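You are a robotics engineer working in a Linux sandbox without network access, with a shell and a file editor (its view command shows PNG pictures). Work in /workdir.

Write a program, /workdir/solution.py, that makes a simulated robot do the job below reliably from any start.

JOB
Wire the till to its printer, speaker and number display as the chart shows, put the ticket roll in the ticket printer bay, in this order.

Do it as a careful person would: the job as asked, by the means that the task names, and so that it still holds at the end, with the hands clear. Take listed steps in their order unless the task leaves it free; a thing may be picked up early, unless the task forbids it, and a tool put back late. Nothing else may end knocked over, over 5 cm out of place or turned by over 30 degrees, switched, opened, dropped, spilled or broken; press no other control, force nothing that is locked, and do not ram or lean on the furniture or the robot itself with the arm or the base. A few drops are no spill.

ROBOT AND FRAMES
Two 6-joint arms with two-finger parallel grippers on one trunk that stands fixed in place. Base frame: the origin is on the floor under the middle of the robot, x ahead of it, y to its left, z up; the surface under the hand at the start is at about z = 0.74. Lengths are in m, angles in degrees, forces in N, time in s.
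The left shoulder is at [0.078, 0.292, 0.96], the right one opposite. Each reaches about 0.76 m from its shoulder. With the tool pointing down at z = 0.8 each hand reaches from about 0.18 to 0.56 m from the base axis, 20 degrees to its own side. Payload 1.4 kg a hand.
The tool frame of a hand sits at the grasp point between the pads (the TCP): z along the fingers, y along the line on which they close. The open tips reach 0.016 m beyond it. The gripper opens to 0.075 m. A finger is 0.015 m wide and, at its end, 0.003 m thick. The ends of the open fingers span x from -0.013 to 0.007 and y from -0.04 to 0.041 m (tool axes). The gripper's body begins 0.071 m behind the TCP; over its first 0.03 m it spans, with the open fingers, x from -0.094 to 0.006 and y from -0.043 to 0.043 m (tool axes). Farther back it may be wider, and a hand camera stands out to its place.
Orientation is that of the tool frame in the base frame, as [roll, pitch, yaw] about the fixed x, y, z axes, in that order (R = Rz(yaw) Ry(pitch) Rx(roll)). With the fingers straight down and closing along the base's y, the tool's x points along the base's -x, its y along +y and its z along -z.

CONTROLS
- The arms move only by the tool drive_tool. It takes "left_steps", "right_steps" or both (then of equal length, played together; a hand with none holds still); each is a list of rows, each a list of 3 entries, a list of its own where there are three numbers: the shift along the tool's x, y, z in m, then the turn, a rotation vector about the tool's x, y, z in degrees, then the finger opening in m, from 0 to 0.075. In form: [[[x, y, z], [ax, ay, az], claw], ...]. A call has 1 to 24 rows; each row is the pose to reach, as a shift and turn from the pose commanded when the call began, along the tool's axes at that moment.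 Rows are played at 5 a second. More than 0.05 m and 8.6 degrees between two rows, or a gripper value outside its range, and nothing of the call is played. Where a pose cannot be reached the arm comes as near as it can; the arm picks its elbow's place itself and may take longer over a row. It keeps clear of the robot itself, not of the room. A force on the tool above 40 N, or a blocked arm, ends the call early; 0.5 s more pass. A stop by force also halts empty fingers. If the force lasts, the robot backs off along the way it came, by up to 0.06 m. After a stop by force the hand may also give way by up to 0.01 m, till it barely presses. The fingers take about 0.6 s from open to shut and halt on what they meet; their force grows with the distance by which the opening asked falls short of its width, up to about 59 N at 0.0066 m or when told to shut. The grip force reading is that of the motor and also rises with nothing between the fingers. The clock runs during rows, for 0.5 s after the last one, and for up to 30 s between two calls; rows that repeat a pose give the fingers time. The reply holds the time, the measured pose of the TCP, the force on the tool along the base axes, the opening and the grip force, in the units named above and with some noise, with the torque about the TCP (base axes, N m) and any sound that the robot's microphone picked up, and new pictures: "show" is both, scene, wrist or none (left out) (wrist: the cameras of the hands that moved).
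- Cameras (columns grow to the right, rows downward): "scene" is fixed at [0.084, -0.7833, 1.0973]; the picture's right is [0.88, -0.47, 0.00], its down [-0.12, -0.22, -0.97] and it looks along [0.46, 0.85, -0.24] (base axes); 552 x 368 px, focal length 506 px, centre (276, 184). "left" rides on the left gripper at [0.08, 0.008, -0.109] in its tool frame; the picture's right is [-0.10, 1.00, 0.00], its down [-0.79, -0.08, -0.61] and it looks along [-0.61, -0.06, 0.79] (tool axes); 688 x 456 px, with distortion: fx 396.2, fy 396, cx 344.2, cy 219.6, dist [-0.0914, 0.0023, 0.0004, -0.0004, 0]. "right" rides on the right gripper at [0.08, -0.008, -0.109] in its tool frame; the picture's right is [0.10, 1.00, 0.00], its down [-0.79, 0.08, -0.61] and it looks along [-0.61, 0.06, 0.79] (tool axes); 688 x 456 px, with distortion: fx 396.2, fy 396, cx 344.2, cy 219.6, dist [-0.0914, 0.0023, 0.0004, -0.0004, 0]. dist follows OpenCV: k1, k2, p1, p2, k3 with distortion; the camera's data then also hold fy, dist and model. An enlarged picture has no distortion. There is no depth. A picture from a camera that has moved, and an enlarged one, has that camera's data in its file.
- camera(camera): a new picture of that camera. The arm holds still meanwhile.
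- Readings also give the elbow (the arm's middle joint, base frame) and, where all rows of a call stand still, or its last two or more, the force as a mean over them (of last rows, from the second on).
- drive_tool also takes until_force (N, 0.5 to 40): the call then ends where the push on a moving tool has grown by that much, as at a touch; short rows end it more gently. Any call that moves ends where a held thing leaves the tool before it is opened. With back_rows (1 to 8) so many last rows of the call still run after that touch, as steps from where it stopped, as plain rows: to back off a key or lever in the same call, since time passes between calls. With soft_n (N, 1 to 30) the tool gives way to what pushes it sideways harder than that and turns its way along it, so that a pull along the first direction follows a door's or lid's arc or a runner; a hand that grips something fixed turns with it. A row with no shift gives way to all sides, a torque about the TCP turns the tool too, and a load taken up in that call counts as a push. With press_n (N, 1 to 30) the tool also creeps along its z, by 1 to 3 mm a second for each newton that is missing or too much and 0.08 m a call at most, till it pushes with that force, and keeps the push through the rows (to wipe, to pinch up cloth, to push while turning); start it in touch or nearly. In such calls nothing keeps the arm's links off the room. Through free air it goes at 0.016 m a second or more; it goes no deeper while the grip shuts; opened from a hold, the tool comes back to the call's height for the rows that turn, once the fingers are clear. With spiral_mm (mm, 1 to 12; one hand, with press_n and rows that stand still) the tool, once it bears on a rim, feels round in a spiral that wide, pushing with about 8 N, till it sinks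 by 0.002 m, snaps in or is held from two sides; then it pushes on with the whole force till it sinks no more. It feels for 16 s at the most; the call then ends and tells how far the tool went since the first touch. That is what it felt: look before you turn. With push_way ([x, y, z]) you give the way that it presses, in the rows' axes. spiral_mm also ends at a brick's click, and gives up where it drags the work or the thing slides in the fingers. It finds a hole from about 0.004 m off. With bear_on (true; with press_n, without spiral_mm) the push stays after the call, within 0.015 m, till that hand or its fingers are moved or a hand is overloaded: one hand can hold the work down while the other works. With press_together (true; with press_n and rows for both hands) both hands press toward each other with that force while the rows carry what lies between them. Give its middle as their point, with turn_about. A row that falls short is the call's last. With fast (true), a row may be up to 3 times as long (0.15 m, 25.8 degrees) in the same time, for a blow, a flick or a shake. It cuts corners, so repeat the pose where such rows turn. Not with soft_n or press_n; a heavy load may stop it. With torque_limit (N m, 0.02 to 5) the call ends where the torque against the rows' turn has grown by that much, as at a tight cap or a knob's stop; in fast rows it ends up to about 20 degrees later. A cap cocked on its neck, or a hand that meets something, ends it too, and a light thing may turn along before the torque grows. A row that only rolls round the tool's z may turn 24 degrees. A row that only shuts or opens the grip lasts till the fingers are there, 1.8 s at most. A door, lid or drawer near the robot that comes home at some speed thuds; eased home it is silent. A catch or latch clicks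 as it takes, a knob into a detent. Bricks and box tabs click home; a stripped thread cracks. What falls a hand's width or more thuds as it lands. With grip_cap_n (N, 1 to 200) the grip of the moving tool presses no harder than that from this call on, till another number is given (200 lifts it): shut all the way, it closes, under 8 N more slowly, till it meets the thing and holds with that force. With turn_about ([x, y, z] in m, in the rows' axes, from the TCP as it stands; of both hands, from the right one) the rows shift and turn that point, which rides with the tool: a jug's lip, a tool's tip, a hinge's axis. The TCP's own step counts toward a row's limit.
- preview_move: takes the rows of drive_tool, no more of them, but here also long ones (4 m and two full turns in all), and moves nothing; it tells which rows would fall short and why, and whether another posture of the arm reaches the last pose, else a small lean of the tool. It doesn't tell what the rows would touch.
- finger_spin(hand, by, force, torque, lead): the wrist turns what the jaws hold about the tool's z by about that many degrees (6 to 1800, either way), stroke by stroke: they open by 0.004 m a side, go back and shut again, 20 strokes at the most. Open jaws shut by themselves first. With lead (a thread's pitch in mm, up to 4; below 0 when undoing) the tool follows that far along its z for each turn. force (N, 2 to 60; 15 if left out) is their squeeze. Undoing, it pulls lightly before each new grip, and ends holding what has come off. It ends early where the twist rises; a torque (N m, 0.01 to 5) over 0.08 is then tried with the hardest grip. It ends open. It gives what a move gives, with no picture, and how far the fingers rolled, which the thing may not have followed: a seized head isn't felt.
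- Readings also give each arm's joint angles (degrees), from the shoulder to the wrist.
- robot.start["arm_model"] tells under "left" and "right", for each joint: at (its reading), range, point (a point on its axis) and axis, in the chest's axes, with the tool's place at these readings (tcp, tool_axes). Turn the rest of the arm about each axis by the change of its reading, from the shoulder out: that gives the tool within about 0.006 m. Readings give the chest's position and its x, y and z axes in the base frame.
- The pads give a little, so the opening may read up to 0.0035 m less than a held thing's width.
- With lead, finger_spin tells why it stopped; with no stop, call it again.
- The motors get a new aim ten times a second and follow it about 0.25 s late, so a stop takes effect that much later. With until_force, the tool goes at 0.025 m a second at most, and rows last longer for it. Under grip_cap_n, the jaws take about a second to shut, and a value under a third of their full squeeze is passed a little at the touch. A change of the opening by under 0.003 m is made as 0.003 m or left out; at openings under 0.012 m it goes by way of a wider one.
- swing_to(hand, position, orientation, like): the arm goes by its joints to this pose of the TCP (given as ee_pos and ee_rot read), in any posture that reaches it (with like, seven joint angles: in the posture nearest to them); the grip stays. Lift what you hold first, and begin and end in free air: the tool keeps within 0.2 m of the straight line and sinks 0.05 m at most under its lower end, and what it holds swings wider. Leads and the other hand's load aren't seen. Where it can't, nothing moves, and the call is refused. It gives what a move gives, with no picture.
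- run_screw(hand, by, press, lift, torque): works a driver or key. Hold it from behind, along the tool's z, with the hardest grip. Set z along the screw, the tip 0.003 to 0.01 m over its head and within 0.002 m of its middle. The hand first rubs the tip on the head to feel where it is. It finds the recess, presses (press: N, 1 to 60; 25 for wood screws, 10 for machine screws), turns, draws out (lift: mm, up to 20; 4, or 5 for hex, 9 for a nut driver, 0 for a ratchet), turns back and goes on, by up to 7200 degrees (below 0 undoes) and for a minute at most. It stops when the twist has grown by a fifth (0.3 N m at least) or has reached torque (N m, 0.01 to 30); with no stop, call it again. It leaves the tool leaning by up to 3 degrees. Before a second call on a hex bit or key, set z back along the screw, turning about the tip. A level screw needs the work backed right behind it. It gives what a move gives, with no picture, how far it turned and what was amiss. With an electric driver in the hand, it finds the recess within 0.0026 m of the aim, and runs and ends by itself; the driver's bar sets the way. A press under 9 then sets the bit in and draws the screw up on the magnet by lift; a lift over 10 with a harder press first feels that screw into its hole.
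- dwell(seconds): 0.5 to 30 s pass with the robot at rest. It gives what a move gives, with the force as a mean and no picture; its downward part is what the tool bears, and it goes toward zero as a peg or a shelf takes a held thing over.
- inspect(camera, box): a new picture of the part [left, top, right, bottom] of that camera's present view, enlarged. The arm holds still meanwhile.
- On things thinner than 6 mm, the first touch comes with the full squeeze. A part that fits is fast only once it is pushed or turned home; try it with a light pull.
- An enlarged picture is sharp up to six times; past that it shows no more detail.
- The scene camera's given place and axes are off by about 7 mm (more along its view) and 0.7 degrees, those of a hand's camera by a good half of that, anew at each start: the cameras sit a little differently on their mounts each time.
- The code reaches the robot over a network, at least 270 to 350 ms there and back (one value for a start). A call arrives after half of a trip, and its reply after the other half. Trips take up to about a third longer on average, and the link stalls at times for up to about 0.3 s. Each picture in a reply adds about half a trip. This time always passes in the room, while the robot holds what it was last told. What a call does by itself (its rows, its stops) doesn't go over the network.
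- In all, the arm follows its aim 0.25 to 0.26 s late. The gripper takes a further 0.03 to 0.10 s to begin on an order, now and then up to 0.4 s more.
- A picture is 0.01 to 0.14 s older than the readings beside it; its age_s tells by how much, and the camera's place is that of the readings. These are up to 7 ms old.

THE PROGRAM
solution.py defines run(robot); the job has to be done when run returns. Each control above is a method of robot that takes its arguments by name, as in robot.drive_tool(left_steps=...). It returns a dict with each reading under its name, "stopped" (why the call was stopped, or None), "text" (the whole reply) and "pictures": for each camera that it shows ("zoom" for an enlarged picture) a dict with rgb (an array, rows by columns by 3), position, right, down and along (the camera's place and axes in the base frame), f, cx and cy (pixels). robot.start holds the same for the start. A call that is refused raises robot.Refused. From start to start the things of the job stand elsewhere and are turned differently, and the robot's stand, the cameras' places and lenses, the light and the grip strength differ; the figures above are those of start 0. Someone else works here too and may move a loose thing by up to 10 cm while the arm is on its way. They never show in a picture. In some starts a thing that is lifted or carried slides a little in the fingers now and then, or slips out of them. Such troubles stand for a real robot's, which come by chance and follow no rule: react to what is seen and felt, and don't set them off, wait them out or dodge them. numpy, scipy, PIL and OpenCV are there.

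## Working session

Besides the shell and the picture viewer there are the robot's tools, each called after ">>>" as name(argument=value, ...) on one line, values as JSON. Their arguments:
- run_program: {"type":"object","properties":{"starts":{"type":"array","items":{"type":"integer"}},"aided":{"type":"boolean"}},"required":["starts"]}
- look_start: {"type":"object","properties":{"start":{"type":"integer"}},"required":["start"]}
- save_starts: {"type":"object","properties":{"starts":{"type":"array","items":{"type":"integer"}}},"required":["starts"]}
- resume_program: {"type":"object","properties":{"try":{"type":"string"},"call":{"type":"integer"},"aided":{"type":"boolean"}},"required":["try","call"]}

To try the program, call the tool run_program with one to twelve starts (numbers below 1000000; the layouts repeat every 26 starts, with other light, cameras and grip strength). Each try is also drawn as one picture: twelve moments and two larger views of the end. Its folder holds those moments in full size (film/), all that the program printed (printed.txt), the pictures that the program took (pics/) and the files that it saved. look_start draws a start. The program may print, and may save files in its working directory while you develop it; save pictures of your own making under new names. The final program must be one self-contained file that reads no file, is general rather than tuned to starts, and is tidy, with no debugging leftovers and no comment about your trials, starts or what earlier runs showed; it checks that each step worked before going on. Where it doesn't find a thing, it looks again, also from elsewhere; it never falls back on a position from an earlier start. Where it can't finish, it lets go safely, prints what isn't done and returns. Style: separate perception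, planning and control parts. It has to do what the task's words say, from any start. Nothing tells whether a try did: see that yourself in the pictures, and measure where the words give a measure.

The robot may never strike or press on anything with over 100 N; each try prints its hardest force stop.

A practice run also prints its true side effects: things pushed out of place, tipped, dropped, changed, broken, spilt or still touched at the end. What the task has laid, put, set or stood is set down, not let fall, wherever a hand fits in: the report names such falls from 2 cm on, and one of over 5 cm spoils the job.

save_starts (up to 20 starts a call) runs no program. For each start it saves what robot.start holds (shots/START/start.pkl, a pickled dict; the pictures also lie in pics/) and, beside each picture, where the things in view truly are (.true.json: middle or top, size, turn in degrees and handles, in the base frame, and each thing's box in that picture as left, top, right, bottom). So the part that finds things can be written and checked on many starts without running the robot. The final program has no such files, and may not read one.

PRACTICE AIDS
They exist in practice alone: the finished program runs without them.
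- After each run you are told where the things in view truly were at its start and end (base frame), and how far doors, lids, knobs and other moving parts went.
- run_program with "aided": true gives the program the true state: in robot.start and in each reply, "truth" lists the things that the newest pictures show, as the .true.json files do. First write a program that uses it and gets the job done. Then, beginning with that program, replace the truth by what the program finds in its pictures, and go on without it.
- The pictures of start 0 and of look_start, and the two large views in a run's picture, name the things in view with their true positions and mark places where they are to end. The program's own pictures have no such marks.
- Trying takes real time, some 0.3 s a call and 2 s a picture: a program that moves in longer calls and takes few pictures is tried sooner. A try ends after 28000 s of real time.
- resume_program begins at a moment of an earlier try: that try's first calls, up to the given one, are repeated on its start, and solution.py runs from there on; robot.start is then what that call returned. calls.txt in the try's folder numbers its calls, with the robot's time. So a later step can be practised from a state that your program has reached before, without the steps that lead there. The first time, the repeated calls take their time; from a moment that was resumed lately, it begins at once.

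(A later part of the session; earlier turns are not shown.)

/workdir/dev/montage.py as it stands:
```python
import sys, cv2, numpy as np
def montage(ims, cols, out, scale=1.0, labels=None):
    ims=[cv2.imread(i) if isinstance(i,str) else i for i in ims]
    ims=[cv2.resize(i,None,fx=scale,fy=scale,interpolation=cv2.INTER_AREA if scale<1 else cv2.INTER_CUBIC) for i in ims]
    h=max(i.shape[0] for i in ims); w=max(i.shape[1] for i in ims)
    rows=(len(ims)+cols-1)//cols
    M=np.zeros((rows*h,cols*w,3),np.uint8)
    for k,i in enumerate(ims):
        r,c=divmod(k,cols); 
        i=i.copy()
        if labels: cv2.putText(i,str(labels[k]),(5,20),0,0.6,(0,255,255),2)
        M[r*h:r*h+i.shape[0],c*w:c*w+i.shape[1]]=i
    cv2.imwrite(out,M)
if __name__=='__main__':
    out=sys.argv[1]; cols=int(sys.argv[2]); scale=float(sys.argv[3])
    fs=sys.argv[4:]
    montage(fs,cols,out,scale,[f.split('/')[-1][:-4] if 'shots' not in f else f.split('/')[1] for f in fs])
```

View /workdir/dev/m0.png

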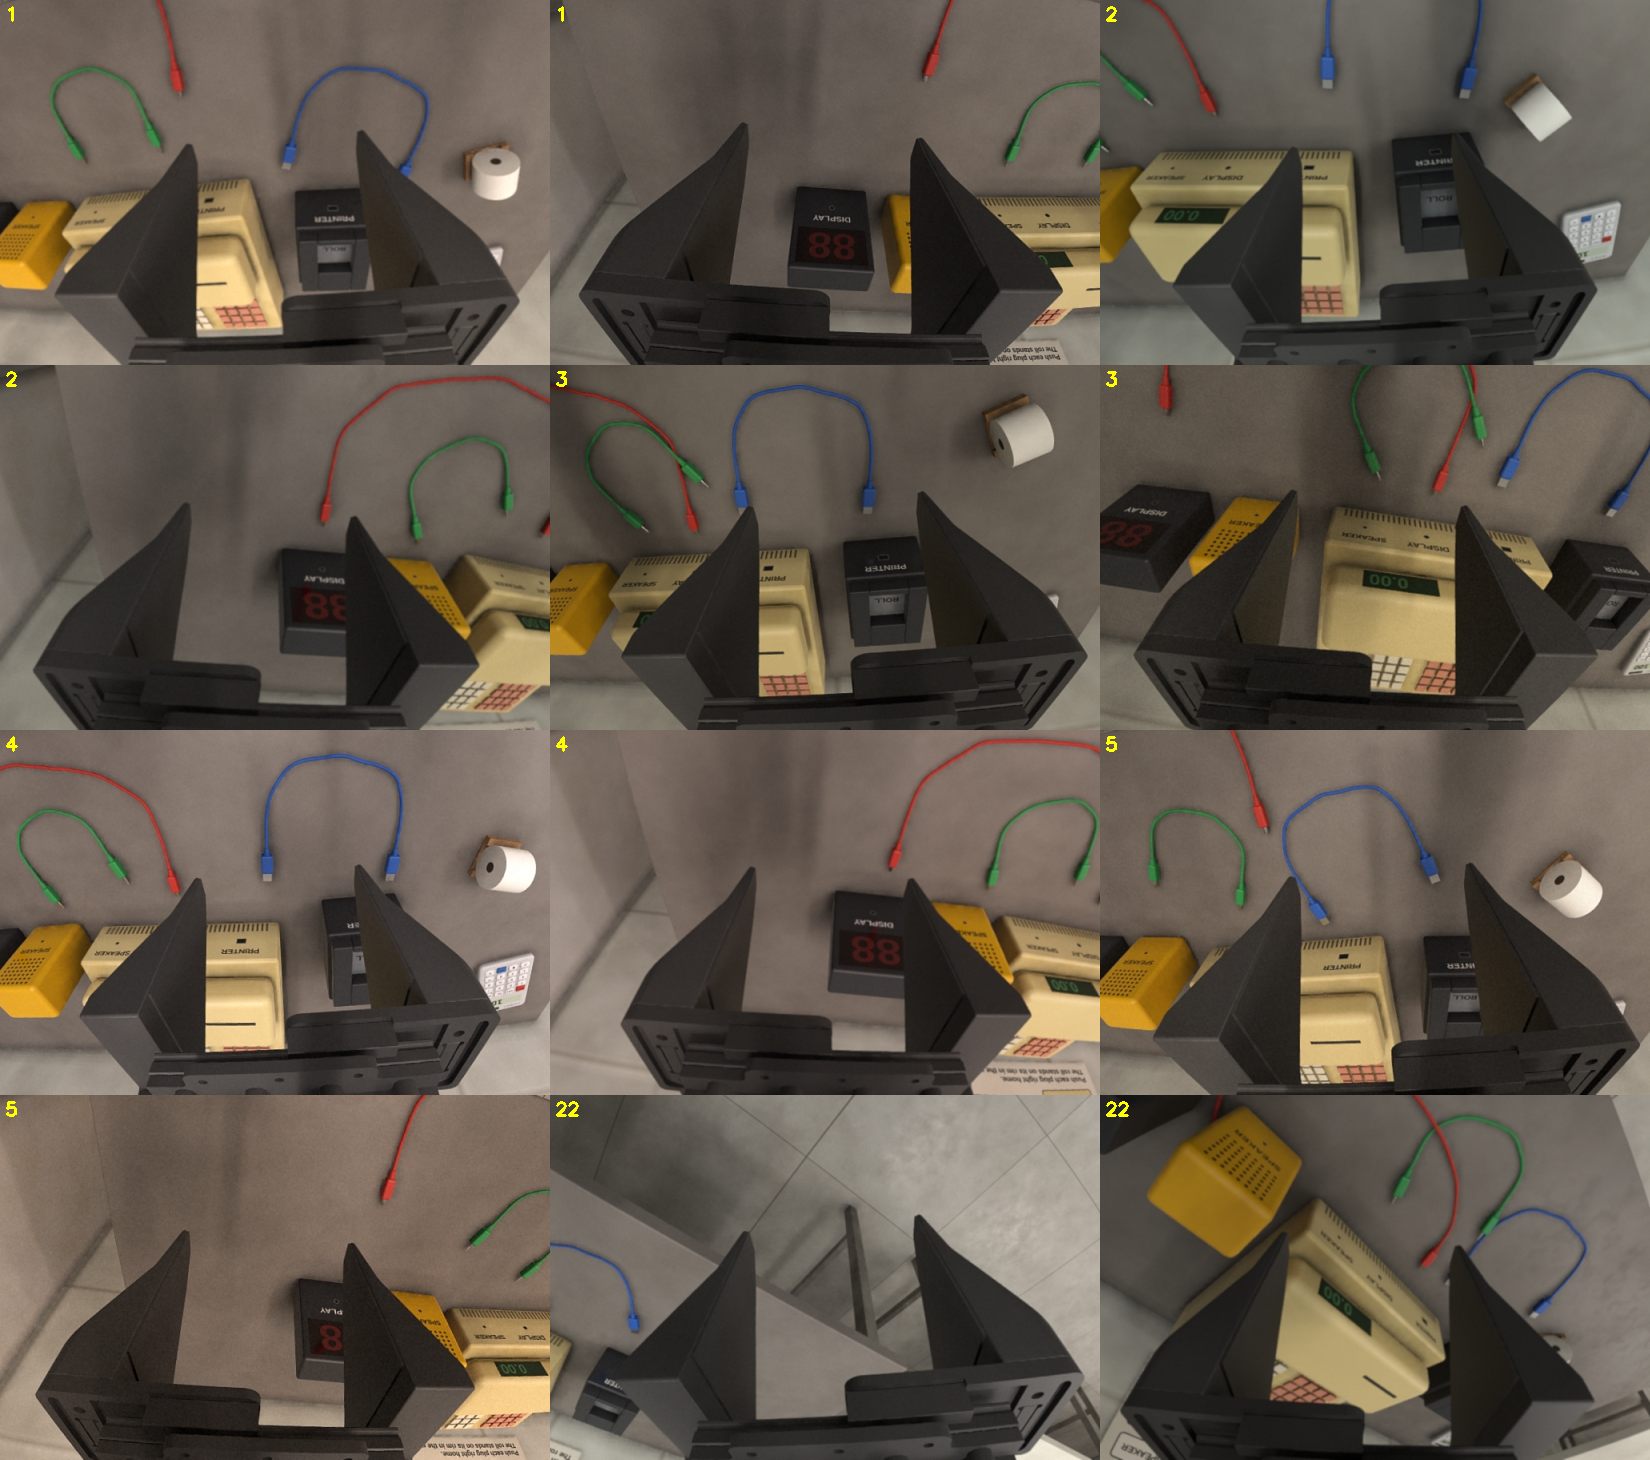

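```bash
cd /workdir; python3 - <<'E'
import json,pickle,numpy as np
extra={}
for s in range(40):
    L={}
    for c in ['scene','left','right']:
        d=json.load(open(f'shots/{s}/pics/000_{c}.true.json'))
        for t in d['things']:
            L[(t['name'],str(t.get('centre',t.get('top'))))]=t
    st=pickle.load(open(f'shots/{s}/start.pkl','rb'))
    out=[]
    for t in L.values():
        if t['name'] in ('blue plug','green plug','red plug','ticket roll'):
            out.append(f"{t['name'][0]}({t['centre'][0]:.2f},{t['centre'][1]:.2f},{t['yaw']+(90 if 'plug' in t['name'] else 0):.0f})")
            z=t['foot_top_z'][0]
        elif 'lead' in t['name'] or 'holder' in t['name']: pass
        else: extra.setdefault(t['name'],[]).append((s,t))
    print(s,f"z={z}",' '.join(out), 'chest',st['chest position'][2], 'L',np.round(st['left_ee_pos'],2),'R',np.round(st['right_ee_pos'],2))
for k,v in extra.items():
    print(k,len(v))
    for x in v[:4]: print('   ',x)
E
```

```text
0 z=0.743 b(0.43,0.14,-12) b(0.47,0.30,-12) g(0.42,-0.01,-25) g(0.36,-0.13,-24) r(0.45,0.07,4) r(0.48,-0.28,3) t(0.44,0.46,-27) chest 0.96 L [0.28 0.18 1.  ] R [ 0.29 -0.41  1.  ]
1 z=0.743 b(0.47,0.15,-15) b(0.51,0.32,-15) g(0.42,-0.03,5) g(0.44,-0.16,5) r(0.34,0.02,-4) r(0.32,-0.32,-3) t(0.49,0.43,15) chest 0.96 L [0.29 0.16 1.  ] R [ 0.28 -0.44  1.01]
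2 z=0.743 b(0.38,0.19,-10) b(0.41,0.35,-11) g(0.37,-0.07,28) g(0.43,-0.18,28) r(0.40,0.03,3) r(0.42,-0.32,3) t(0.45,0.44,132) chest 0.9599 L [0.34 0.25 1.  ] R [ 0.29 -0.41  1.  ]
3 z=0.743 b(0.39,-0.12,-6) b(0.41,0.04,-6) g(0.35,-0.18,29) g(0.41,-0.29,28) r(0.42,-0.20,-7) r(0.36,-0.54,-10) t(0.33,0.22,-68) chest 0.96 L [0.27 0.01 1.01] R [ 0.33 -0.29  1.  ]
4 z=0.743 b(0.42,0.13,-6) b(0.44,0.30,-6) g(0.40,-0.07,13) g(0.43,-0.20,13) r(0.43,-0.00,-3) r(0.41,-0.35,-3) t(0.44,0.45,-103) chest 0.9599 L [0.29 0.17 1.  ] R [ 0.28 -0.43  1.  ]
5 z=0.743 b(0.48,0.15,24) b(0.42,0.31,24) g(0.46,0.04,-20) g(0.41,-0.08,-20) r(0.34,0.10,4) r(0.37,-0.24,4) t(0.44,0.48,52) chest 0.96 L [0.3  0.26 1.  ] R [ 0.3  -0.39  1.  ]
6 z=0.743 b(0.42,-0.03,-20) b(0.48,0.14,-20) g(0.44,-0.14,-31) g(0.37,-0.25,-31) r(0.45,-0.08,-8) r(0.41,-0.42,-8) t(0.49,0.34,85) chest 0.96 L [0.26 0.46 1.03] R [ 0.26 -0.46  1.  ]
7 z=0.743 b(0.35,0.03,-15) b(0.40,0.19,-15) g(0.33,-0.16,20) g(0.37,-0.28,20) r(0.42,-0.11,-3) r(0.40,-0.45,-3) t(0.50,0.42,102) chest 0.9598 L [0.27 0.45 1.  ] R [ 0.3  -0.15  1.  ]
8 z=0.743 b(0.44,0.24,5) b(0.43,0.41,5) g(0.44,0.01,10) g(0.47,-0.11,10) r(0.40,0.12,7) r(0.45,-0.22,7) t(0.45,0.48,158) chest 0.96 L [0.3  0.26 1.01] R [ 0.3  -0.39  1.  ]
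9 z=0.743 b(0.47,0.02,16) b(0.42,0.18,16) g(0.43,-0.13,8) g(0.45,-0.26,8) r(0.41,-0.03,5) r(0.44,-0.37,5) t(0.45,0.29,7) chest 0.9601 L [0.3  0.14 1.  ] R [ 0.3  -0.14  1.  ]
10 z=0.743 b(0.38,0.01,-17) b(0.43,0.17,-17) g(0.24,-0.08,40) g(0.32,-0.19,40) r(0.39,-0.09,-8) r(0.35,-0.43,-8) t(0.31,0.41,13) chest 0.9601 L [0.26 0.45 1.  ] R [ 0.3  -0.15  1.  ]
11 z=0.743 b(0.45,0.14,13) b(0.41,0.31,13) g(0.40,0.04,16) g(0.44,-0.08,16) r(0.39,0.14,12) r(0.45,-0.20,10) t(0.55,0.47,-10) chest 0.9597 L [0.33 0.3  1.  ] R [ 0.3  -0.39  1.  ]
12 z=0.743 b(0.47,-0.02,-3) b(0.48,0.15,-3) g(0.40,-0.21,-4) g(0.39,-0.34,-4) r(0.36,-0.08,7) r(0.40,-0.43,7) t(0.41,0.35,-29) chest 0.9598 L [0.28 0.43 1.  ] R [ 0.3  -0.14  1.  ]
13 z=0.743 b(0.37,-0.06,-17) b(0.41,0.11,-17) g(0.42,-0.19,-6) g(0.40,-0.32,-6) r(0.41,-0.14,3) r(0.43,-0.49,3) t(0.28,0.21,-27) chest 0.9602 L [0.27 0.04 1.  ] R [ 0.33 -0.22  1.  ]
14 z=0.743 b(0.37,0.19,-7) b(0.39,0.35,-7) g(0.32,-0.03,36) g(0.40,-0.14,36) r(0.37,0.06,-6) r(0.34,-0.28,-6) t(0.47,0.43,59) chest 0.96 L [0.31 0.24 1.  ] R [ 0.27 -0.04  1.01]
15 z=0.743 b(0.33,0.20,-24) b(0.40,0.36,-24) g(0.41,0.17,13) g(0.44,0.04,13) r(0.40,0.11,6) r(0.43,-0.23,5) t(0.38,0.65,-125) chest 0.9599 L [0.27 0.29 1.03] R [ 0.4  -0.3   0.88]
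16 z=0.743 b(0.42,-0.06,30) b(0.34,0.09,29) g(0.29,-0.21,39) g(0.37,-0.31,39) r(0.42,-0.10,-18) r(0.32,-0.44,-16) t(0.44,0.33,90) chest 0.96 L [0.26 0.1  1.  ] R [ 0.29 -0.16  1.03]
17 z=0.743 b(0.40,0.01,-13) b(0.44,0.17,-13) g(0.42,-0.25,-7) g(0.41,-0.38,-7) r(0.30,-0.10,18) r(0.41,-0.43,18) t(0.40,0.28,-106) chest 0.9601 L [0.26 0.1  1.  ] R [ 0.33 -0.22  1.  ]
18 z=0.743 b(0.42,-0.01,-1) b(0.42,0.16,-1) g(0.37,-0.10,8) g(0.38,-0.23,8) r(0.42,-0.06,4) r(0.44,-0.40,4) t(0.53,0.47,26) chest 0.96 L [0.3  0.15 1.  ] R [ 0.27 -0.45  1.03]
19 z=0.743 b(0.40,0.10,-32) b(0.49,0.24,-32) g(0.40,0.01,-4) g(0.39,-0.12,-4) r(0.38,0.05,2) r(0.39,-0.30,2) t(0.38,0.40,80) chest 0.9599 L [0.32 0.24 1.  ] R [ 0.29 -0.42  1.  ]
20 z=0.743 b(0.40,0.04,22) b(0.34,0.20,22) g(0.33,0.02,-6) g(0.31,-0.11,-6) r(0.41,-0.04,4) r(0.43,-0.39,4) t(0.53,0.42,134) chest 0.9599 L [0.29 0.16 1.  ] R [ 0.26 -0.09  1.  ]
21 z=0.743 b(0.40,-0.03,16) b(0.35,0.13,16) g(0.36,-0.15,9) g(0.37,-0.27,15) r(0.43,-0.08,3) r(0.40,-0.42,-8) t(0.50,0.33,2) chest 0.9601 L [0.31 0.13 1.  ] R [ 0.28 -0.18  1.  ]
22 z=0.743 b(0.51,-0.12,-21) b(0.57,0.04,-22) g(0.42,-0.10,-20) g(0.38,-0.22,-20) r(0.48,-0.17,-27) t(0.67,0.09,0) chest 0.9599 L [0.29 0.41 1.  ] R [ 0.3  -0.25  1.  ]
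23 z=0.743 b(0.40,-0.09,-31) b(0.49,0.05,-32) g(0.41,-0.21,-12) g(0.39,-0.33,-12) r(0.34,-0.19,21) r(0.47,-0.51,21) t(0.36,0.33,-65) chest 0.9601 L [0.26 0.07 1.  ] R [ 0.31 -0.24  1.01]
24 z=0.743 b(0.44,0.32,6) b(0.42,0.49,6) g(0.44,0.15,8) g(0.46,0.02,8) r(0.34,0.24,22) r(0.47,-0.08,23) t(0.48,0.39,151) chest 0.9601 L [0.28 0.38 1.  ] R [ 0.4  -0.3   0.88]
25 z=0.743 b(0.41,0.13,16) b(0.36,0.29,16) g(0.30,0.12,-2) g(0.29,-0.01,-2) r(0.34,0.05,13) r(0.41,-0.29,13) t(0.47,0.55,58) chest 0.9599 L [0.3  0.26 1.  ] R [ 0.27 -0.02  1.01]
26 z=0.743 b(0.43,0.14,-12) b(0.47,0.30,-12) g(0.42,-0.01,-25) g(0.36,-0.13,-24) r(0.45,0.07,4) r(0.48,-0.28,3) t(0.44,0.46,-27) chest 0.96 L [0.22 0.51 1.  ] R [ 0.29 -0.41  1.  ]
27 z=0.743 b(0.47,0.15,-15) b(0.51,0.32,-15) g(0.42,-0.03,5) g(0.44,-0.16,5) r(0.34,0.02,-4) r(0.32,-0.32,-3) t(0.49,0.43,15) chest 0.9599 L [0.24 0.48 1.01] R [ 0.26 -0.1   1.  ]
28 z=0.743 b(0.38,0.19,-10) b(0.41,0.35,-11) g(0.37,-0.07,28) g(0.43,-0.18,28) r(0.40,0.03,3) r(0.42,-0.32,3) t(0.45,0.44,132) chest 0.9601 L [0.31 0.25 1.03] R [ 0.27 -0.07  1.02]
29 z=0.743 b(0.39,-0.12,-6) b(0.41,0.04,-6) g(0.35,-0.18,29) g(0.41,-0.29,28) r(0.42,-0.20,-7) r(0.36,-0.54,-10) t(0.33,0.22,-68) chest 0.96 L [0.27 0.01 1.  ] R [ 0.34 -0.25  1.  ]
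30 z=0.743 b(0.42,0.13,-6) b(0.44,0.30,-6) g(0.40,-0.07,13) g(0.43,-0.20,13) r(0.43,-0.00,-3) r(0.41,-0.35,-3) t(0.44,0.45,-103) chest 0.9599 L [0.33 0.22 1.  ] R [ 0.28 -0.43  1.  ]
31 z=0.743 b(0.48,0.15,24) b(0.42,0.31,24) g(0.46,0.04,-20) g(0.41,-0.08,-20) r(0.34,0.10,4) r(0.37,-0.24,4) t(0.44,0.48,52) chest 0.9601 L [0.34 0.28 1.  ] R [ 0.4  -0.3   0.88]
32 z=0.743 b(0.42,-0.03,-20) b(0.48,0.14,-20) g(0.44,-0.14,-31) g(0.37,-0.25,-31) r(0.45,-0.08,-8) r(0.41,-0.42,-8) t(0.49,0.34,85) chest 0.9603 L [0.31 0.12 1.  ] R [ 0.26 -0.46  1.  ]
33 z=0.743 b(0.35,0.03,-15) b(0.40,0.19,-15) g(0.33,-0.16,20) g(0.37,-0.28,20) r(0.42,-0.11,-3) r(0.40,-0.45,-3) t(0.50,0.42,102) chest 0.9599 L [0.27 0.45 1.  ] R [ 0.29 -0.17  1.  ]
34 z=0.743 b(0.44,0.24,5) b(0.43,0.41,5) g(0.44,0.01,10) g(0.47,-0.11,10) r(0.40,0.12,7) r(0.45,-0.22,7) t(0.45,0.48,158) chest 0.9601 L [0.31 0.24 1.  ] R [ 0.3  -0.39  1.  ]
35 z=0.743 b(0.47,0.02,16) b(0.42,0.18,16) g(0.43,-0.13,8) g(0.45,-0.26,8) r(0.41,-0.03,5) r(0.44,-0.37,5) t(0.45,0.29,7) chest 0.96 L [0.3  0.15 1.  ] R [ 0.3  -0.15  1.  ]
36 z=0.743 b(0.38,0.01,-17) b(0.43,0.17,-17) g(0.24,-0.08,40) g(0.32,-0.19,40) r(0.39,-0.09,-8) r(0.35,-0.43,-8) t(0.31,0.41,13) chest 0.9598 L [0.31 0.13 1.  ] R [ 0.31 -0.13  1.01]
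37 z=0.743 b(0.45,0.14,13) b(0.41,0.31,13) g(0.40,0.04,16) g(0.44,-0.08,16) r(0.39,0.14,12) r(0.45,-0.20,10) t(0.55,0.47,-10) chest 0.9598 L [0.2  0.52 1.  ] R [ 0.27 -0.03  1.01]
38 z=0.743 b(0.47,-0.02,-3) b(0.48,0.15,-3) g(0.40,-0.21,-4) g(0.39,-0.34,-4) r(0.36,-0.08,7) r(0.40,-0.43,7) t(0.41,0.35,-29) chest 0.9601 L [0.28 0.43 1.  ] R [ 0.29 -0.16  1.01]
39 z=0.743 b(0.37,-0.06,-17) b(0.41,0.11,-17) g(0.42,-0.19,-6) g(0.40,-0.32,-6) r(0.41,-0.14,3) r(0.43,-0.49,3) t(0.28,0.21,-27) chest 0.9599 L [0.27 0.07 1.  ] R [ 0.3  -0.16  1.  ]
ticket printer bay 35
    (1, {'name': 'ticket printer bay', 'top': [0.584, 0.21, 0.82], 'size': [0.05, 0.064], 'yaw': -90.0})
    (2, {'name': 'ticket printer bay', 'top': [0.534, 0.31, 0.82], 'size': [0.05, 0.064], 'yaw': -90.0})
    (3, {'name': 'ticket printer bay', 'top': [0.534, 0.06, 0.82], 'size': [0.05, 0.064], 'yaw': -90.0})
    (4, {'name': 'ticket printer bay', 'top': [0.534, 0.26, 0.82], 'size': [0.05, 0.064], 'yaw': -90.0})
cream till 24
    (2, {'name': 'cream till', 'centre': [0.642, 0.038, 0.808], 'size': [0.29, 0.32, 0.135], 'yaw': -96.0, 'tilt': 0, 'foot_top_z': [0.74, 0.875], 'box': [547, 236, 719, 441]})
    (3, {'name': 'cream till', 'centre': [0.647, -0.198, 0.808], 'size': [0.29, 0.32, 0.135], 'yaw': -92.0, 'tilt': 0, 'foot_top_z': [0.74, 0.875], 'box': [269, 177, 565, 413]})
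    (7, {'name': 'cream till', 'centre': [0.643, -0.121, 0.808], 'size': [0.29, 0.32, 0.135], 'yaw': -97.0, 'tilt': 0, 'foot_top_z': [0.74, 0.875], 'box': [224, 178, 449, 413]})
    (8, {'name': 'cream till', 'centre': [0.671, 0.103, 0.808], 'size': [0.29, 0.32, 0.135], 'yaw': -89.0, 'tilt': 0, 'foot_top_z': [0.74, 0.875], 'box': [531, 256, 719, 449]})
```

```bash
cd /workdir; python3 - <<'E'
import json,pickle,numpy as np
for s in range(26):
    L={}
    for ss in (s,s+26):
      if ss>39: continue
      for c in ['scene','left','right']:
        d=json.load(open(f'shots/{ss}/pics/000_{c}.true.json'))
        for t in d['things']:
            L[t['name']]=t
    print(s,[(L[k].get('centre',L[k].get('top')),L[k]['yaw']) if k in L else None for k in ('cream till','ticket printer bay','ticket roll','roll holder')])
E
python3 dev/montage.py dev/m0.png 2 1.2 runs/002_start1/pics/000_scene.png runs/002_start1/pics/000_left.png shots/22/pics/000_scene.png shots/15/pics/000_scene.png
```

```text
0 [None, ([0.584, 0.31, 0.82], -90.0), ([0.442, 0.464, 0.773], -27.0), ([0.442, 0.464, 0.745], -27.0)]
1 [None, ([0.584, 0.21, 0.82], -90.0), ([0.495, 0.435, 0.773], 15.0), ([0.495, 0.435, 0.745], 15.0)]
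2 [([0.642, 0.038, 0.808], -96.0), ([0.534, 0.31, 0.82], -90.0), ([0.448, 0.442, 0.773], 132.0), ([0.449, 0.442, 0.745], 132.0)]
3 [([0.647, -0.198, 0.808], -92.0), ([0.534, 0.06, 0.82], -90.0), ([0.332, 0.216, 0.773], -68.0), ([0.331, 0.216, 0.745], -68.0)]
4 [None, ([0.534, 0.26, 0.82], -90.0), ([0.441, 0.448, 0.773], -103.0), ([0.441, 0.448, 0.745], -103.0)]
5 [([0.706, 0.115, 0.808], -85.0), ([0.584, 0.36, 0.82], -90.0), ([0.437, 0.485, 0.773], 52.0), ([0.437, 0.485, 0.745], 52.0)]
6 [([0.674, -0.049, 0.808], -88.0), ([0.584, 0.21, 0.82], -90.0), ([0.489, 0.343, 0.773], 85.0), ([0.49, 0.343, 0.745], 85.0)]
7 [([0.643, -0.121, 0.808], -97.0), ([0.534, 0.16, 0.82], -90.0), ([0.501, 0.416, 0.773], 102.0), ([0.502, 0.416, 0.745], 102.0)]
8 [([0.671, 0.103, 0.808], -89.0), ([0.584, 0.36, 0.82], -90.0), ([0.445, 0.479, 0.773], 158.0), ([0.445, 0.48, 0.745], 158.0)]
9 [([0.684, -0.037, 0.808], -87.0), ([0.584, 0.21, 0.82], -90.0), ([0.449, 0.293, 0.773], 7.0), ([0.449, 0.293, 0.745], 7.0)]
10 [([0.64, -0.076, 0.808], -84.0), ([0.534, 0.16, 0.82], -90.0), ([0.31, 0.407, 0.773], 13.0), ([0.31, 0.406, 0.745], 13.0)]
11 [([0.676, 0.109, 0.808], -88.0), ([0.584, 0.36, 0.82], -90.0), ([0.554, 0.474, 0.773], -10.0), ([0.554, 0.474, 0.745], -10.0)]
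12 [None, ([0.584, 0.11, 0.82], -90.0), ([0.411, 0.349, 0.773], -29.0), ([0.411, 0.349, 0.745], -29.0)]
13 [([0.628, -0.097, 0.808], -87.0), ([0.534, 0.16, 0.82], -90.0), ([0.276, 0.21, 0.773], -27.0), ([0.276, 0.209, 0.745], -27.0)]
14 [([0.642, 0.065, 0.808], -87.0), ([0.534, 0.31, 0.82], -90.0), ([0.468, 0.429, 0.773], 59.0), ([0.469, 0.428, 0.745], 59.0)]
15 [None, ([0.534, 0.41, 0.82], -90.0), ([0.379, 0.65, 0.773], -125.0), None]
16 [([0.655, -0.111, 0.808], -93.0), ([0.534, 0.16, 0.82], -90.0), ([0.437, 0.333, 0.773], 90.0), ([0.437, 0.333, 0.745], 90.0)]
17 [([0.655, -0.123, 0.808], -97.0), ([0.534, 0.16, 0.82], -90.0), ([0.398, 0.278, 0.773], -106.0), ([0.397, 0.278, 0.745], -106.0)]
18 [None, ([0.584, 0.21, 0.82], -90.0), ([0.533, 0.474, 0.773], 26.0), None]
19 [None, ([0.584, 0.31, 0.82], -90.0), ([0.38, 0.4, 0.773], 80.0), ([0.381, 0.4, 0.745], 80.0)]
20 [None, ([0.534, 0.26, 0.82], -90.0), ([0.534, 0.416, 0.773], 134.0), ([0.534, 0.416, 0.745], 134.0)]
21 [([0.651, -0.106, 0.808], -93.0), ([0.534, 0.16, 0.82], -90.0), ([0.501, 0.326, 0.773], 2.0), ([0.501, 0.325, 0.745], 2.0)]
22 [([0.612, -0.343, 0.808], -138.0), ([0.703, -0.052, 0.82], -135.0), ([0.666, 0.086, 0.773], 0.0), None]
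23 [([0.703, -0.164, 0.808], -93.0), ([0.584, 0.11, 0.82], -90.0), ([0.362, 0.329, 0.773], -65.0), ([0.362, 0.328, 0.745], -65.0)]
24 [None, ([0.584, 0.46, 0.82], -90.0), ([0.478, 0.389, 0.773], 151.0), ([0.478, 0.39, 0.745], 151.0)]
25 [([0.641, 0.091, 0.808], -96.0), ([0.534, 0.36, 0.82], -90.0), ([0.475, 0.546, 0.773], 58.0), ([0.475, 0.546, 0.745], 58.0)]
```

View /workdir/dev/m0.png

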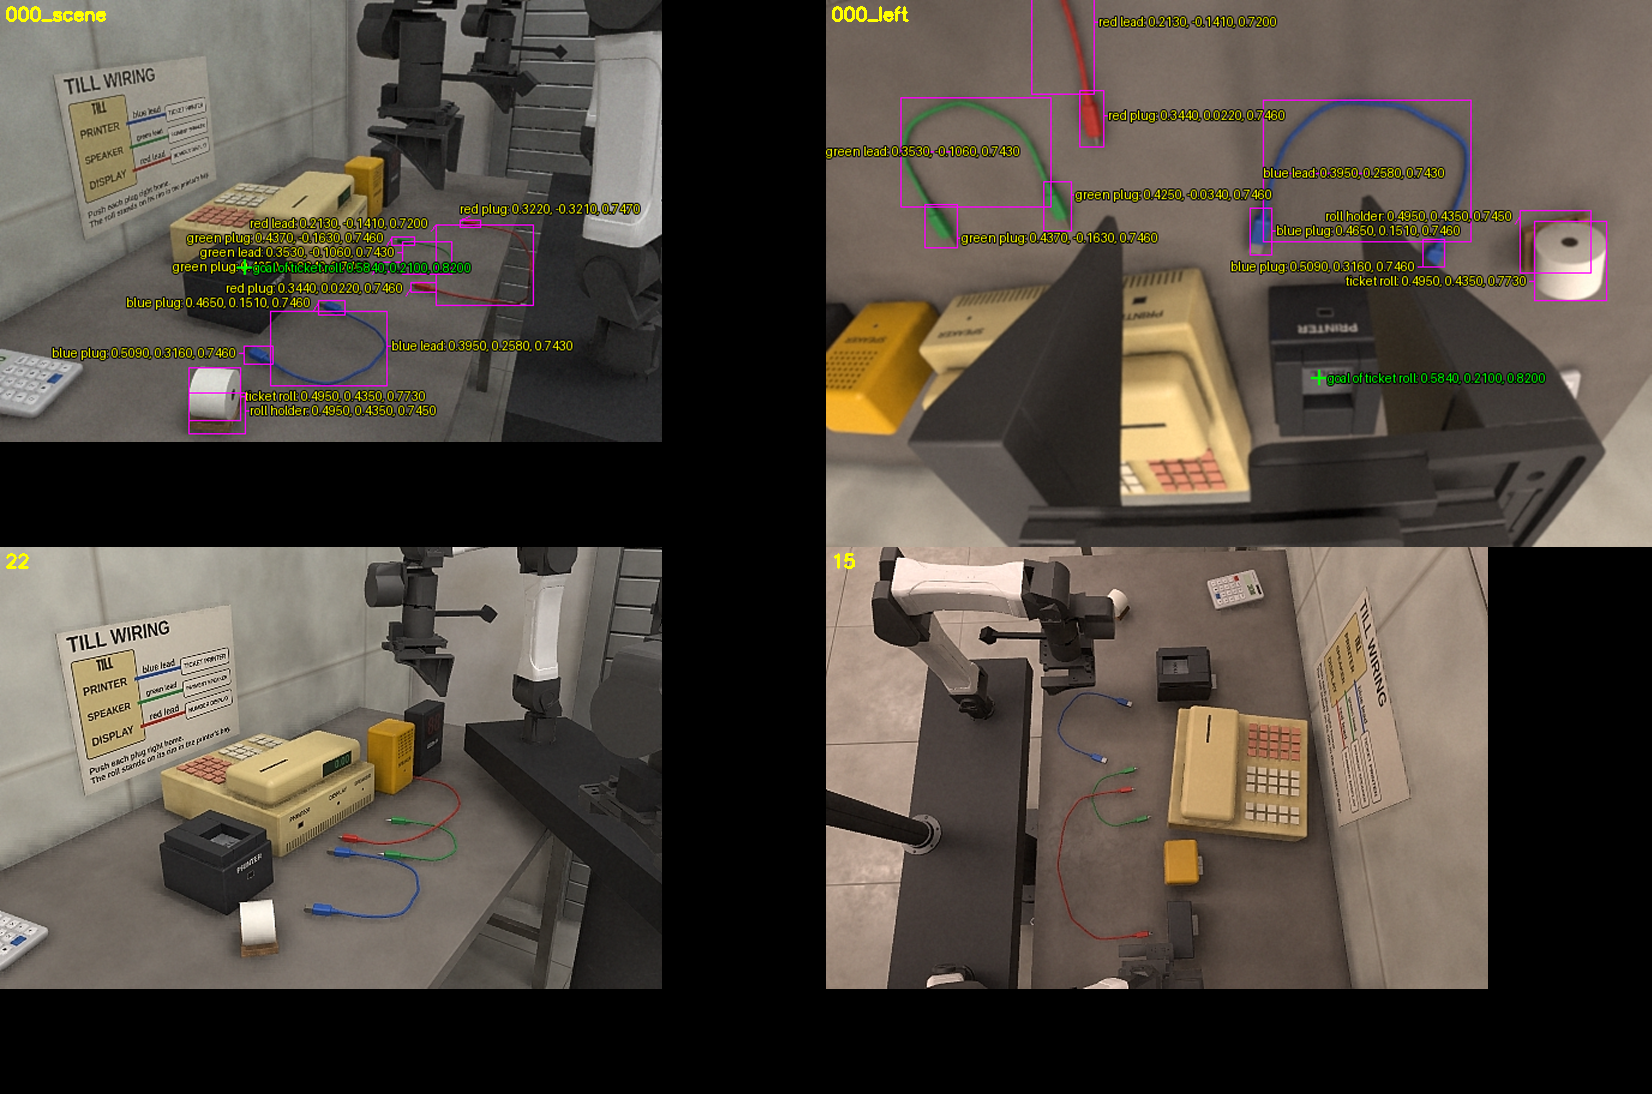

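```bash
cd /workdir; cat > dev/lib0.py <<'E'
import numpy as np, time, pickle, os
from scipy.spatial.transform import Rotation as Rot
def rv(v): return Rot.from_rotvec(v).as_matrix()
def log(R): return Rot.from_matrix(R).as_rotvec()
def pose(R,p):
    T=np.eye(4);T[:3,:3]=R;T[:3,3]=p;return T
def toolR(psi,t):
    psi,t=np.radians([psi,t])
    z=np.array([np.sin(t)*np.cos(psi),np.sin(t)*np.sin(psi),-np.cos(t)]);y=np.array([-np.sin(psi),np.cos(psi),0])
    return np.c_[np.cross(y,z),y,z]
def read(r,h): return pose(Rot.from_euler('xyz',r[h+'_ee_rot'],degrees=True).as_matrix(),r[h+'_ee_pos'])
class Arm:
    def __init__(s,robot,h):
        s.robot=robot;s.h=h;s.r=robot.start;s.cmd=read(s.r,h);s.w=0.075
    def go(s,T,w=None,step=0.04,ang=7,hold=0,**kw):
        if w is not None: s.w=w
        while True:
            D=np.linalg.inv(s.cmd)@T
            d=D[:3,3];a=log(D[:3,:3])
            n=max(1,int(np.ceil(max(np.linalg.norm(d)/step,np.degrees(np.linalg.norm(a))/ang))))
            m=min(n,24-hold)
            rows=[[list(d*k/n),list(np.degrees(a)*k/n),s.w] for k in range(1,m+1)]
            rows+= [rows[-1]]*hold
            s.r=s.robot.drive_tool(**{s.h+'_steps':rows},**kw)
            s.cmd=s.cmd@pose(rv(a*m/n),d*m/n)
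            if m==n or s.r['stopped']: return s.r
    def err(s):
        M=read(s.r,s.h)
        return np.round((M[:3,3]-s.cmd[:3,3])*1000,1),np.round(np.degrees(log(M[:3,:3]@s.cmd[:3,:3].T)),2)
E
cat dev/lib0.py > solution.py; cat >> solution.py <<'E'
def run(robot):
    print(os.getcwd(), os.listdir('.'))
    L=Arm(robot,'left');R=Arm(robot,'right')
    log_=[]
    def rec(r): log_.append(r); return r
    r=rec(L.go(pose(toolR(0,35),[0.42,0.31,0.86]),show='both'));print(r['text']);print(L.err())
    print({k:(v if k not in('pictures','text','truth') else None) for k,v in r.items()})
    r=rec(robot.inspect(camera='left',box=[230,120,460,272]));print(r['text']);print({k:v for k,v in r['pictures']['zoom'].items() if k!='rgb'})
    r=rec(R.go(pose(toolR(0,35),[0.42,-0.24,0.86]),show='wrist'));print(R.err())
    r=rec(robot.inspect(camera='right',box=[230,120,460,272]))
    r=rec(L.go(pose(toolR(0,35),[0.42,0.10,0.86]),show='wrist'));print(L.err())
    r=rec(robot.inspect(camera='left',box=[230,120,460,272]))
    r=rec(L.go(pose(toolR(0,55),[0.42,0.10,0.90]),w=0.012,show='both'));print(L.err())
    r=rec(L.go(pose(toolR(-12,20),[0.42,0.14,0.80]),w=0.04,show='both'));print(L.err())
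    r=rec(robot.inspect(camera='left',box=[286,120,402,197]))
    r=rec(R.go(pose(toolR(-12,20),[0.36,-0.127,0.80]),w=0.04,show='wrist'));print(R.err())
    r=rec(robot.inspect(camera='right',box=[286,100,402,177]))
    r=rec(R.go(pose(toolR(0,20),[0.45,-0.275,0.80]),w=0.04,show='wrist'));print(R.err())
    r=rec(robot.inspect(camera='right',box=[286,120,402,197]))
    pickle.dump(log_,open('log.pkl','wb'))
E
```

```text
(no output)
```

>>> run_program(starts=[0], aided=true)

```text
start 0: the program ran to its end; ended at 19 s after 13 calls; force stops 0; side effects: none; picture: runs/004_start0/film.png
truly, at the start (base frame, m): blue lead middle [0.355, 0.242, 0.743]; blue plug middle [0.43, 0.139, 0.746], turned -102.0 degrees; blue plug middle [0.465, 0.305, 0.746], turned -102.0 degrees; green lead middle [0.318, -0.036, 0.744]; green plug middle [0.416, -0.01, 0.746], turned -115.0 degrees; green plug middle [0.361, -0.127, 0.746], turned -114.0 degrees; red lead middle [0.335, -0.114, 0.743]; red plug middle [0.448, 0.067, 0.746], turned -86.0 degrees; red plug middle [0.48, -0.275, 0.746], turned -87.0 degrees; ticket roll middle [0.442, 0.464, 0.773], turned -27.0 degrees; roll holder middle [0.442, 0.464, 0.745], turned -27.0 degrees
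truly, at the end (base frame, m): blue lead middle [0.355, 0.242, 0.743]; blue plug middle [0.43, 0.139, 0.746], turned -102.0 degrees; blue plug middle [0.465, 0.305, 0.746], turned -102.0 degrees; green lead middle [0.318, -0.036, 0.744]; green plug middle [0.416, -0.01, 0.746], turned -115.0 degrees; green plug middle [0.361, -0.127, 0.746], turned -114.0 degrees; red lead middle [0.335, -0.114, 0.743]; red plug middle [0.448, 0.067, 0.746], turned -86.0 degrees; red plug middle [0.48, -0.275, 0.746], turned -87.0 degrees; ticket roll middle [0.442, 0.464, 0.773], turned -27.0 degrees; ticket printer bay top [0.584, 0.31, 0.82], turned -90.0 degrees; cream till middle [0.686, 0.071, 0.808], turned -85.0 degrees; roll holder middle [0.442, 0.464, 0.745], turned -27.0 degrees
/workdir/runs/004_start0 ['.link', 'solution.py', 'printed.txt', 'pics']
time_s: 1.9
left_ee_pos: [0.4226, 0.3087, 0.8617]
left_ee_rot: [179.8, 35.3, -179.8]
left_force: [0.9, -0.5, 2.6]
left_moment: [0.01, 0.1, 0.08]
left_width: 0.075
left_grip_force: 0.1
left_joint angles: [-1.4, 6.3, 0.0, 130.9, 7.5, 89.5, -1.0]
left_elbow: [0.1089, 0.301, 1.2219]
right_ee_pos: [0.2923, -0.4073, 1.0028]
right_ee_rot: [-179.6, -0.3, 179.9]
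right_force: [0.4, -0.2, -0.6]
right_moment: [0.04, -0.01, -0.01]
right_width: 0.075
right_grip_force: 0.1
right_joint angles: [-21.0, 5.6, 0.0, 93.6, 81.0, 90.5, -20.9]
right_elbow: [0.1029, -0.3163, 1.223]
left joints allow a turn about the tool's z of: [120.0, -120.0]
chest position: [0.0001, -0.0001, 0.96]
chest axes: [[1.0, 0.0, 0.0], [0.0, 1.0, 0.0], [0.0, 0.0, 1.0]]
(array([ 2.6, -1.3,  1.7]), array([ 0.16, -0.3 ,  0.32]))
{'stopped': None, 'text': None, 'time_s': 1.9, 'left_ee_pos': [0.4226, 0.3087, 0.8617], 'left_ee_rot': [179.8, 35.3, -179.8], 'left_force': [0.9, -0.5, 2.6], 'left_moment': [0.01, 0.1, 0.08], 'left_width': 0.075, 'left_grip_force': 0.1, 'left_joint angles': [-1.4, 6.3, 0.0, 130.9, 7.5, 89.5, -1.0], 'left_elbow': [0.1089, 0.301, 1.2219], 'right_ee_pos': [0.2923, -0.4073, 1.0028], 'right_ee_rot': [-179.6, -0.3, 179.9], 'right_force': [0.4, -0.2, -0.6], 'right_moment': [0.04, -0.01, -0.01], 'right_width': 0.075, 'right_grip_force': 0.1, 'right_joint angles': [-21.0, 5.6, 0.0, 93.6, 81.0, 90.5, -20.9], 'right_elbow': [0.1029, -0.3163, 1.223], "left joints allow a turn about the tool's z of": [120.0, -120.0], 'chest position': [0.0001, -0.0001, 0.96], 'chest axes': [[1.0, 0.0, 0.0], [0.0, 1.0, 0.0], [0.0, 0.0, 1.0]], 'truth': None, 'pictures': None}
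2.94 times; it has an f, cx and cy of its own
{'position': array([0.2942, 0.3153, 0.9056]), 'right': array([0.0705, 0.9957, 0.0614]), 'down': array([ 0.2906, -0.0794,  0.9535]), 'along': array([ 0.9542, -0.0494, -0.295 ]), 'f': 1163.2, 'cx': 341.2, 'cy': 296.9, 'age_s': 0.039}
(array([ 0.7, -0.8,  0.6]), array([ 0.25, -0.3 ,  0.27]))
(array([0.2, 0.3, 2.1]), array([-0. , -0.2, -0. ]))
(array([-0.9,  0.1, -0.3]), array([-0.12,  0.2 ,  0.14]))
(array([ 0.3, -0.1,  0.4]), array([-0.15, -0.27,  0.27]))
(array([0.4, 1. , 1.3]), array([ 0.26, -0.16,  0.2 ]))
(array([-0.9,  0.5, -1. ]), array([-0.09, -0.3 , -0.23]))
```

```bash
cd /workdir; ls runs/004_start0 runs/004_start0/pics; cat runs/004_start0/calls.txt | cut -c1-200; P=runs/004_start0/pics; python3 dev/montage.py dev/m0.png 3 0.9 $(ls $P/*.png | grep -v 000_ | head -9); python3 dev/montage.py dev/m1.png 3 0.9 $(ls $P/*.png | grep -v 000_ | tail -n +10)
```

```text
runs/004_start0:
calls.txt
film
film.png
log.pkl
pics
printed.txt
solution.py

runs/004_start0/pics:
000_left.json
000_left.png
000_right.json
000_right.png
000_scene.json
000_scene.png
001_left.json
001_left.png
001_scene.json
001_scene.png
002_zoom.json
002_zoom.png
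003_right.json
003_right.png
004_zoom.json
004_zoom.png
005_left.json
005_left.png
007_zoom.json
007_zoom.png
008_left.json
008_left.png
008_scene.json
008_scene.png
009_left.json
009_left.png
009_scene.json
009_scene.png
010_zoom.json
010_zoom.png
011_right.json
011_right.png
012_zoom.json
012_zoom.png
013_right.json
013_right.png
015_zoom.json
015_zoom.png
1 1.9 s drive_tool
2 2.7 s inspect
3 5.1 s drive_tool
4 5.6 s inspect
5 7.9 s drive_tool
6 8.4 s inspect
7 10.0 s drive_tool
8 12.4 s drive_tool
9 13.4 s inspect
10 15.3 s drive_tool
11 15.8 s inspect
12 17.9 s drive_tool
13 18.4 s inspect
```

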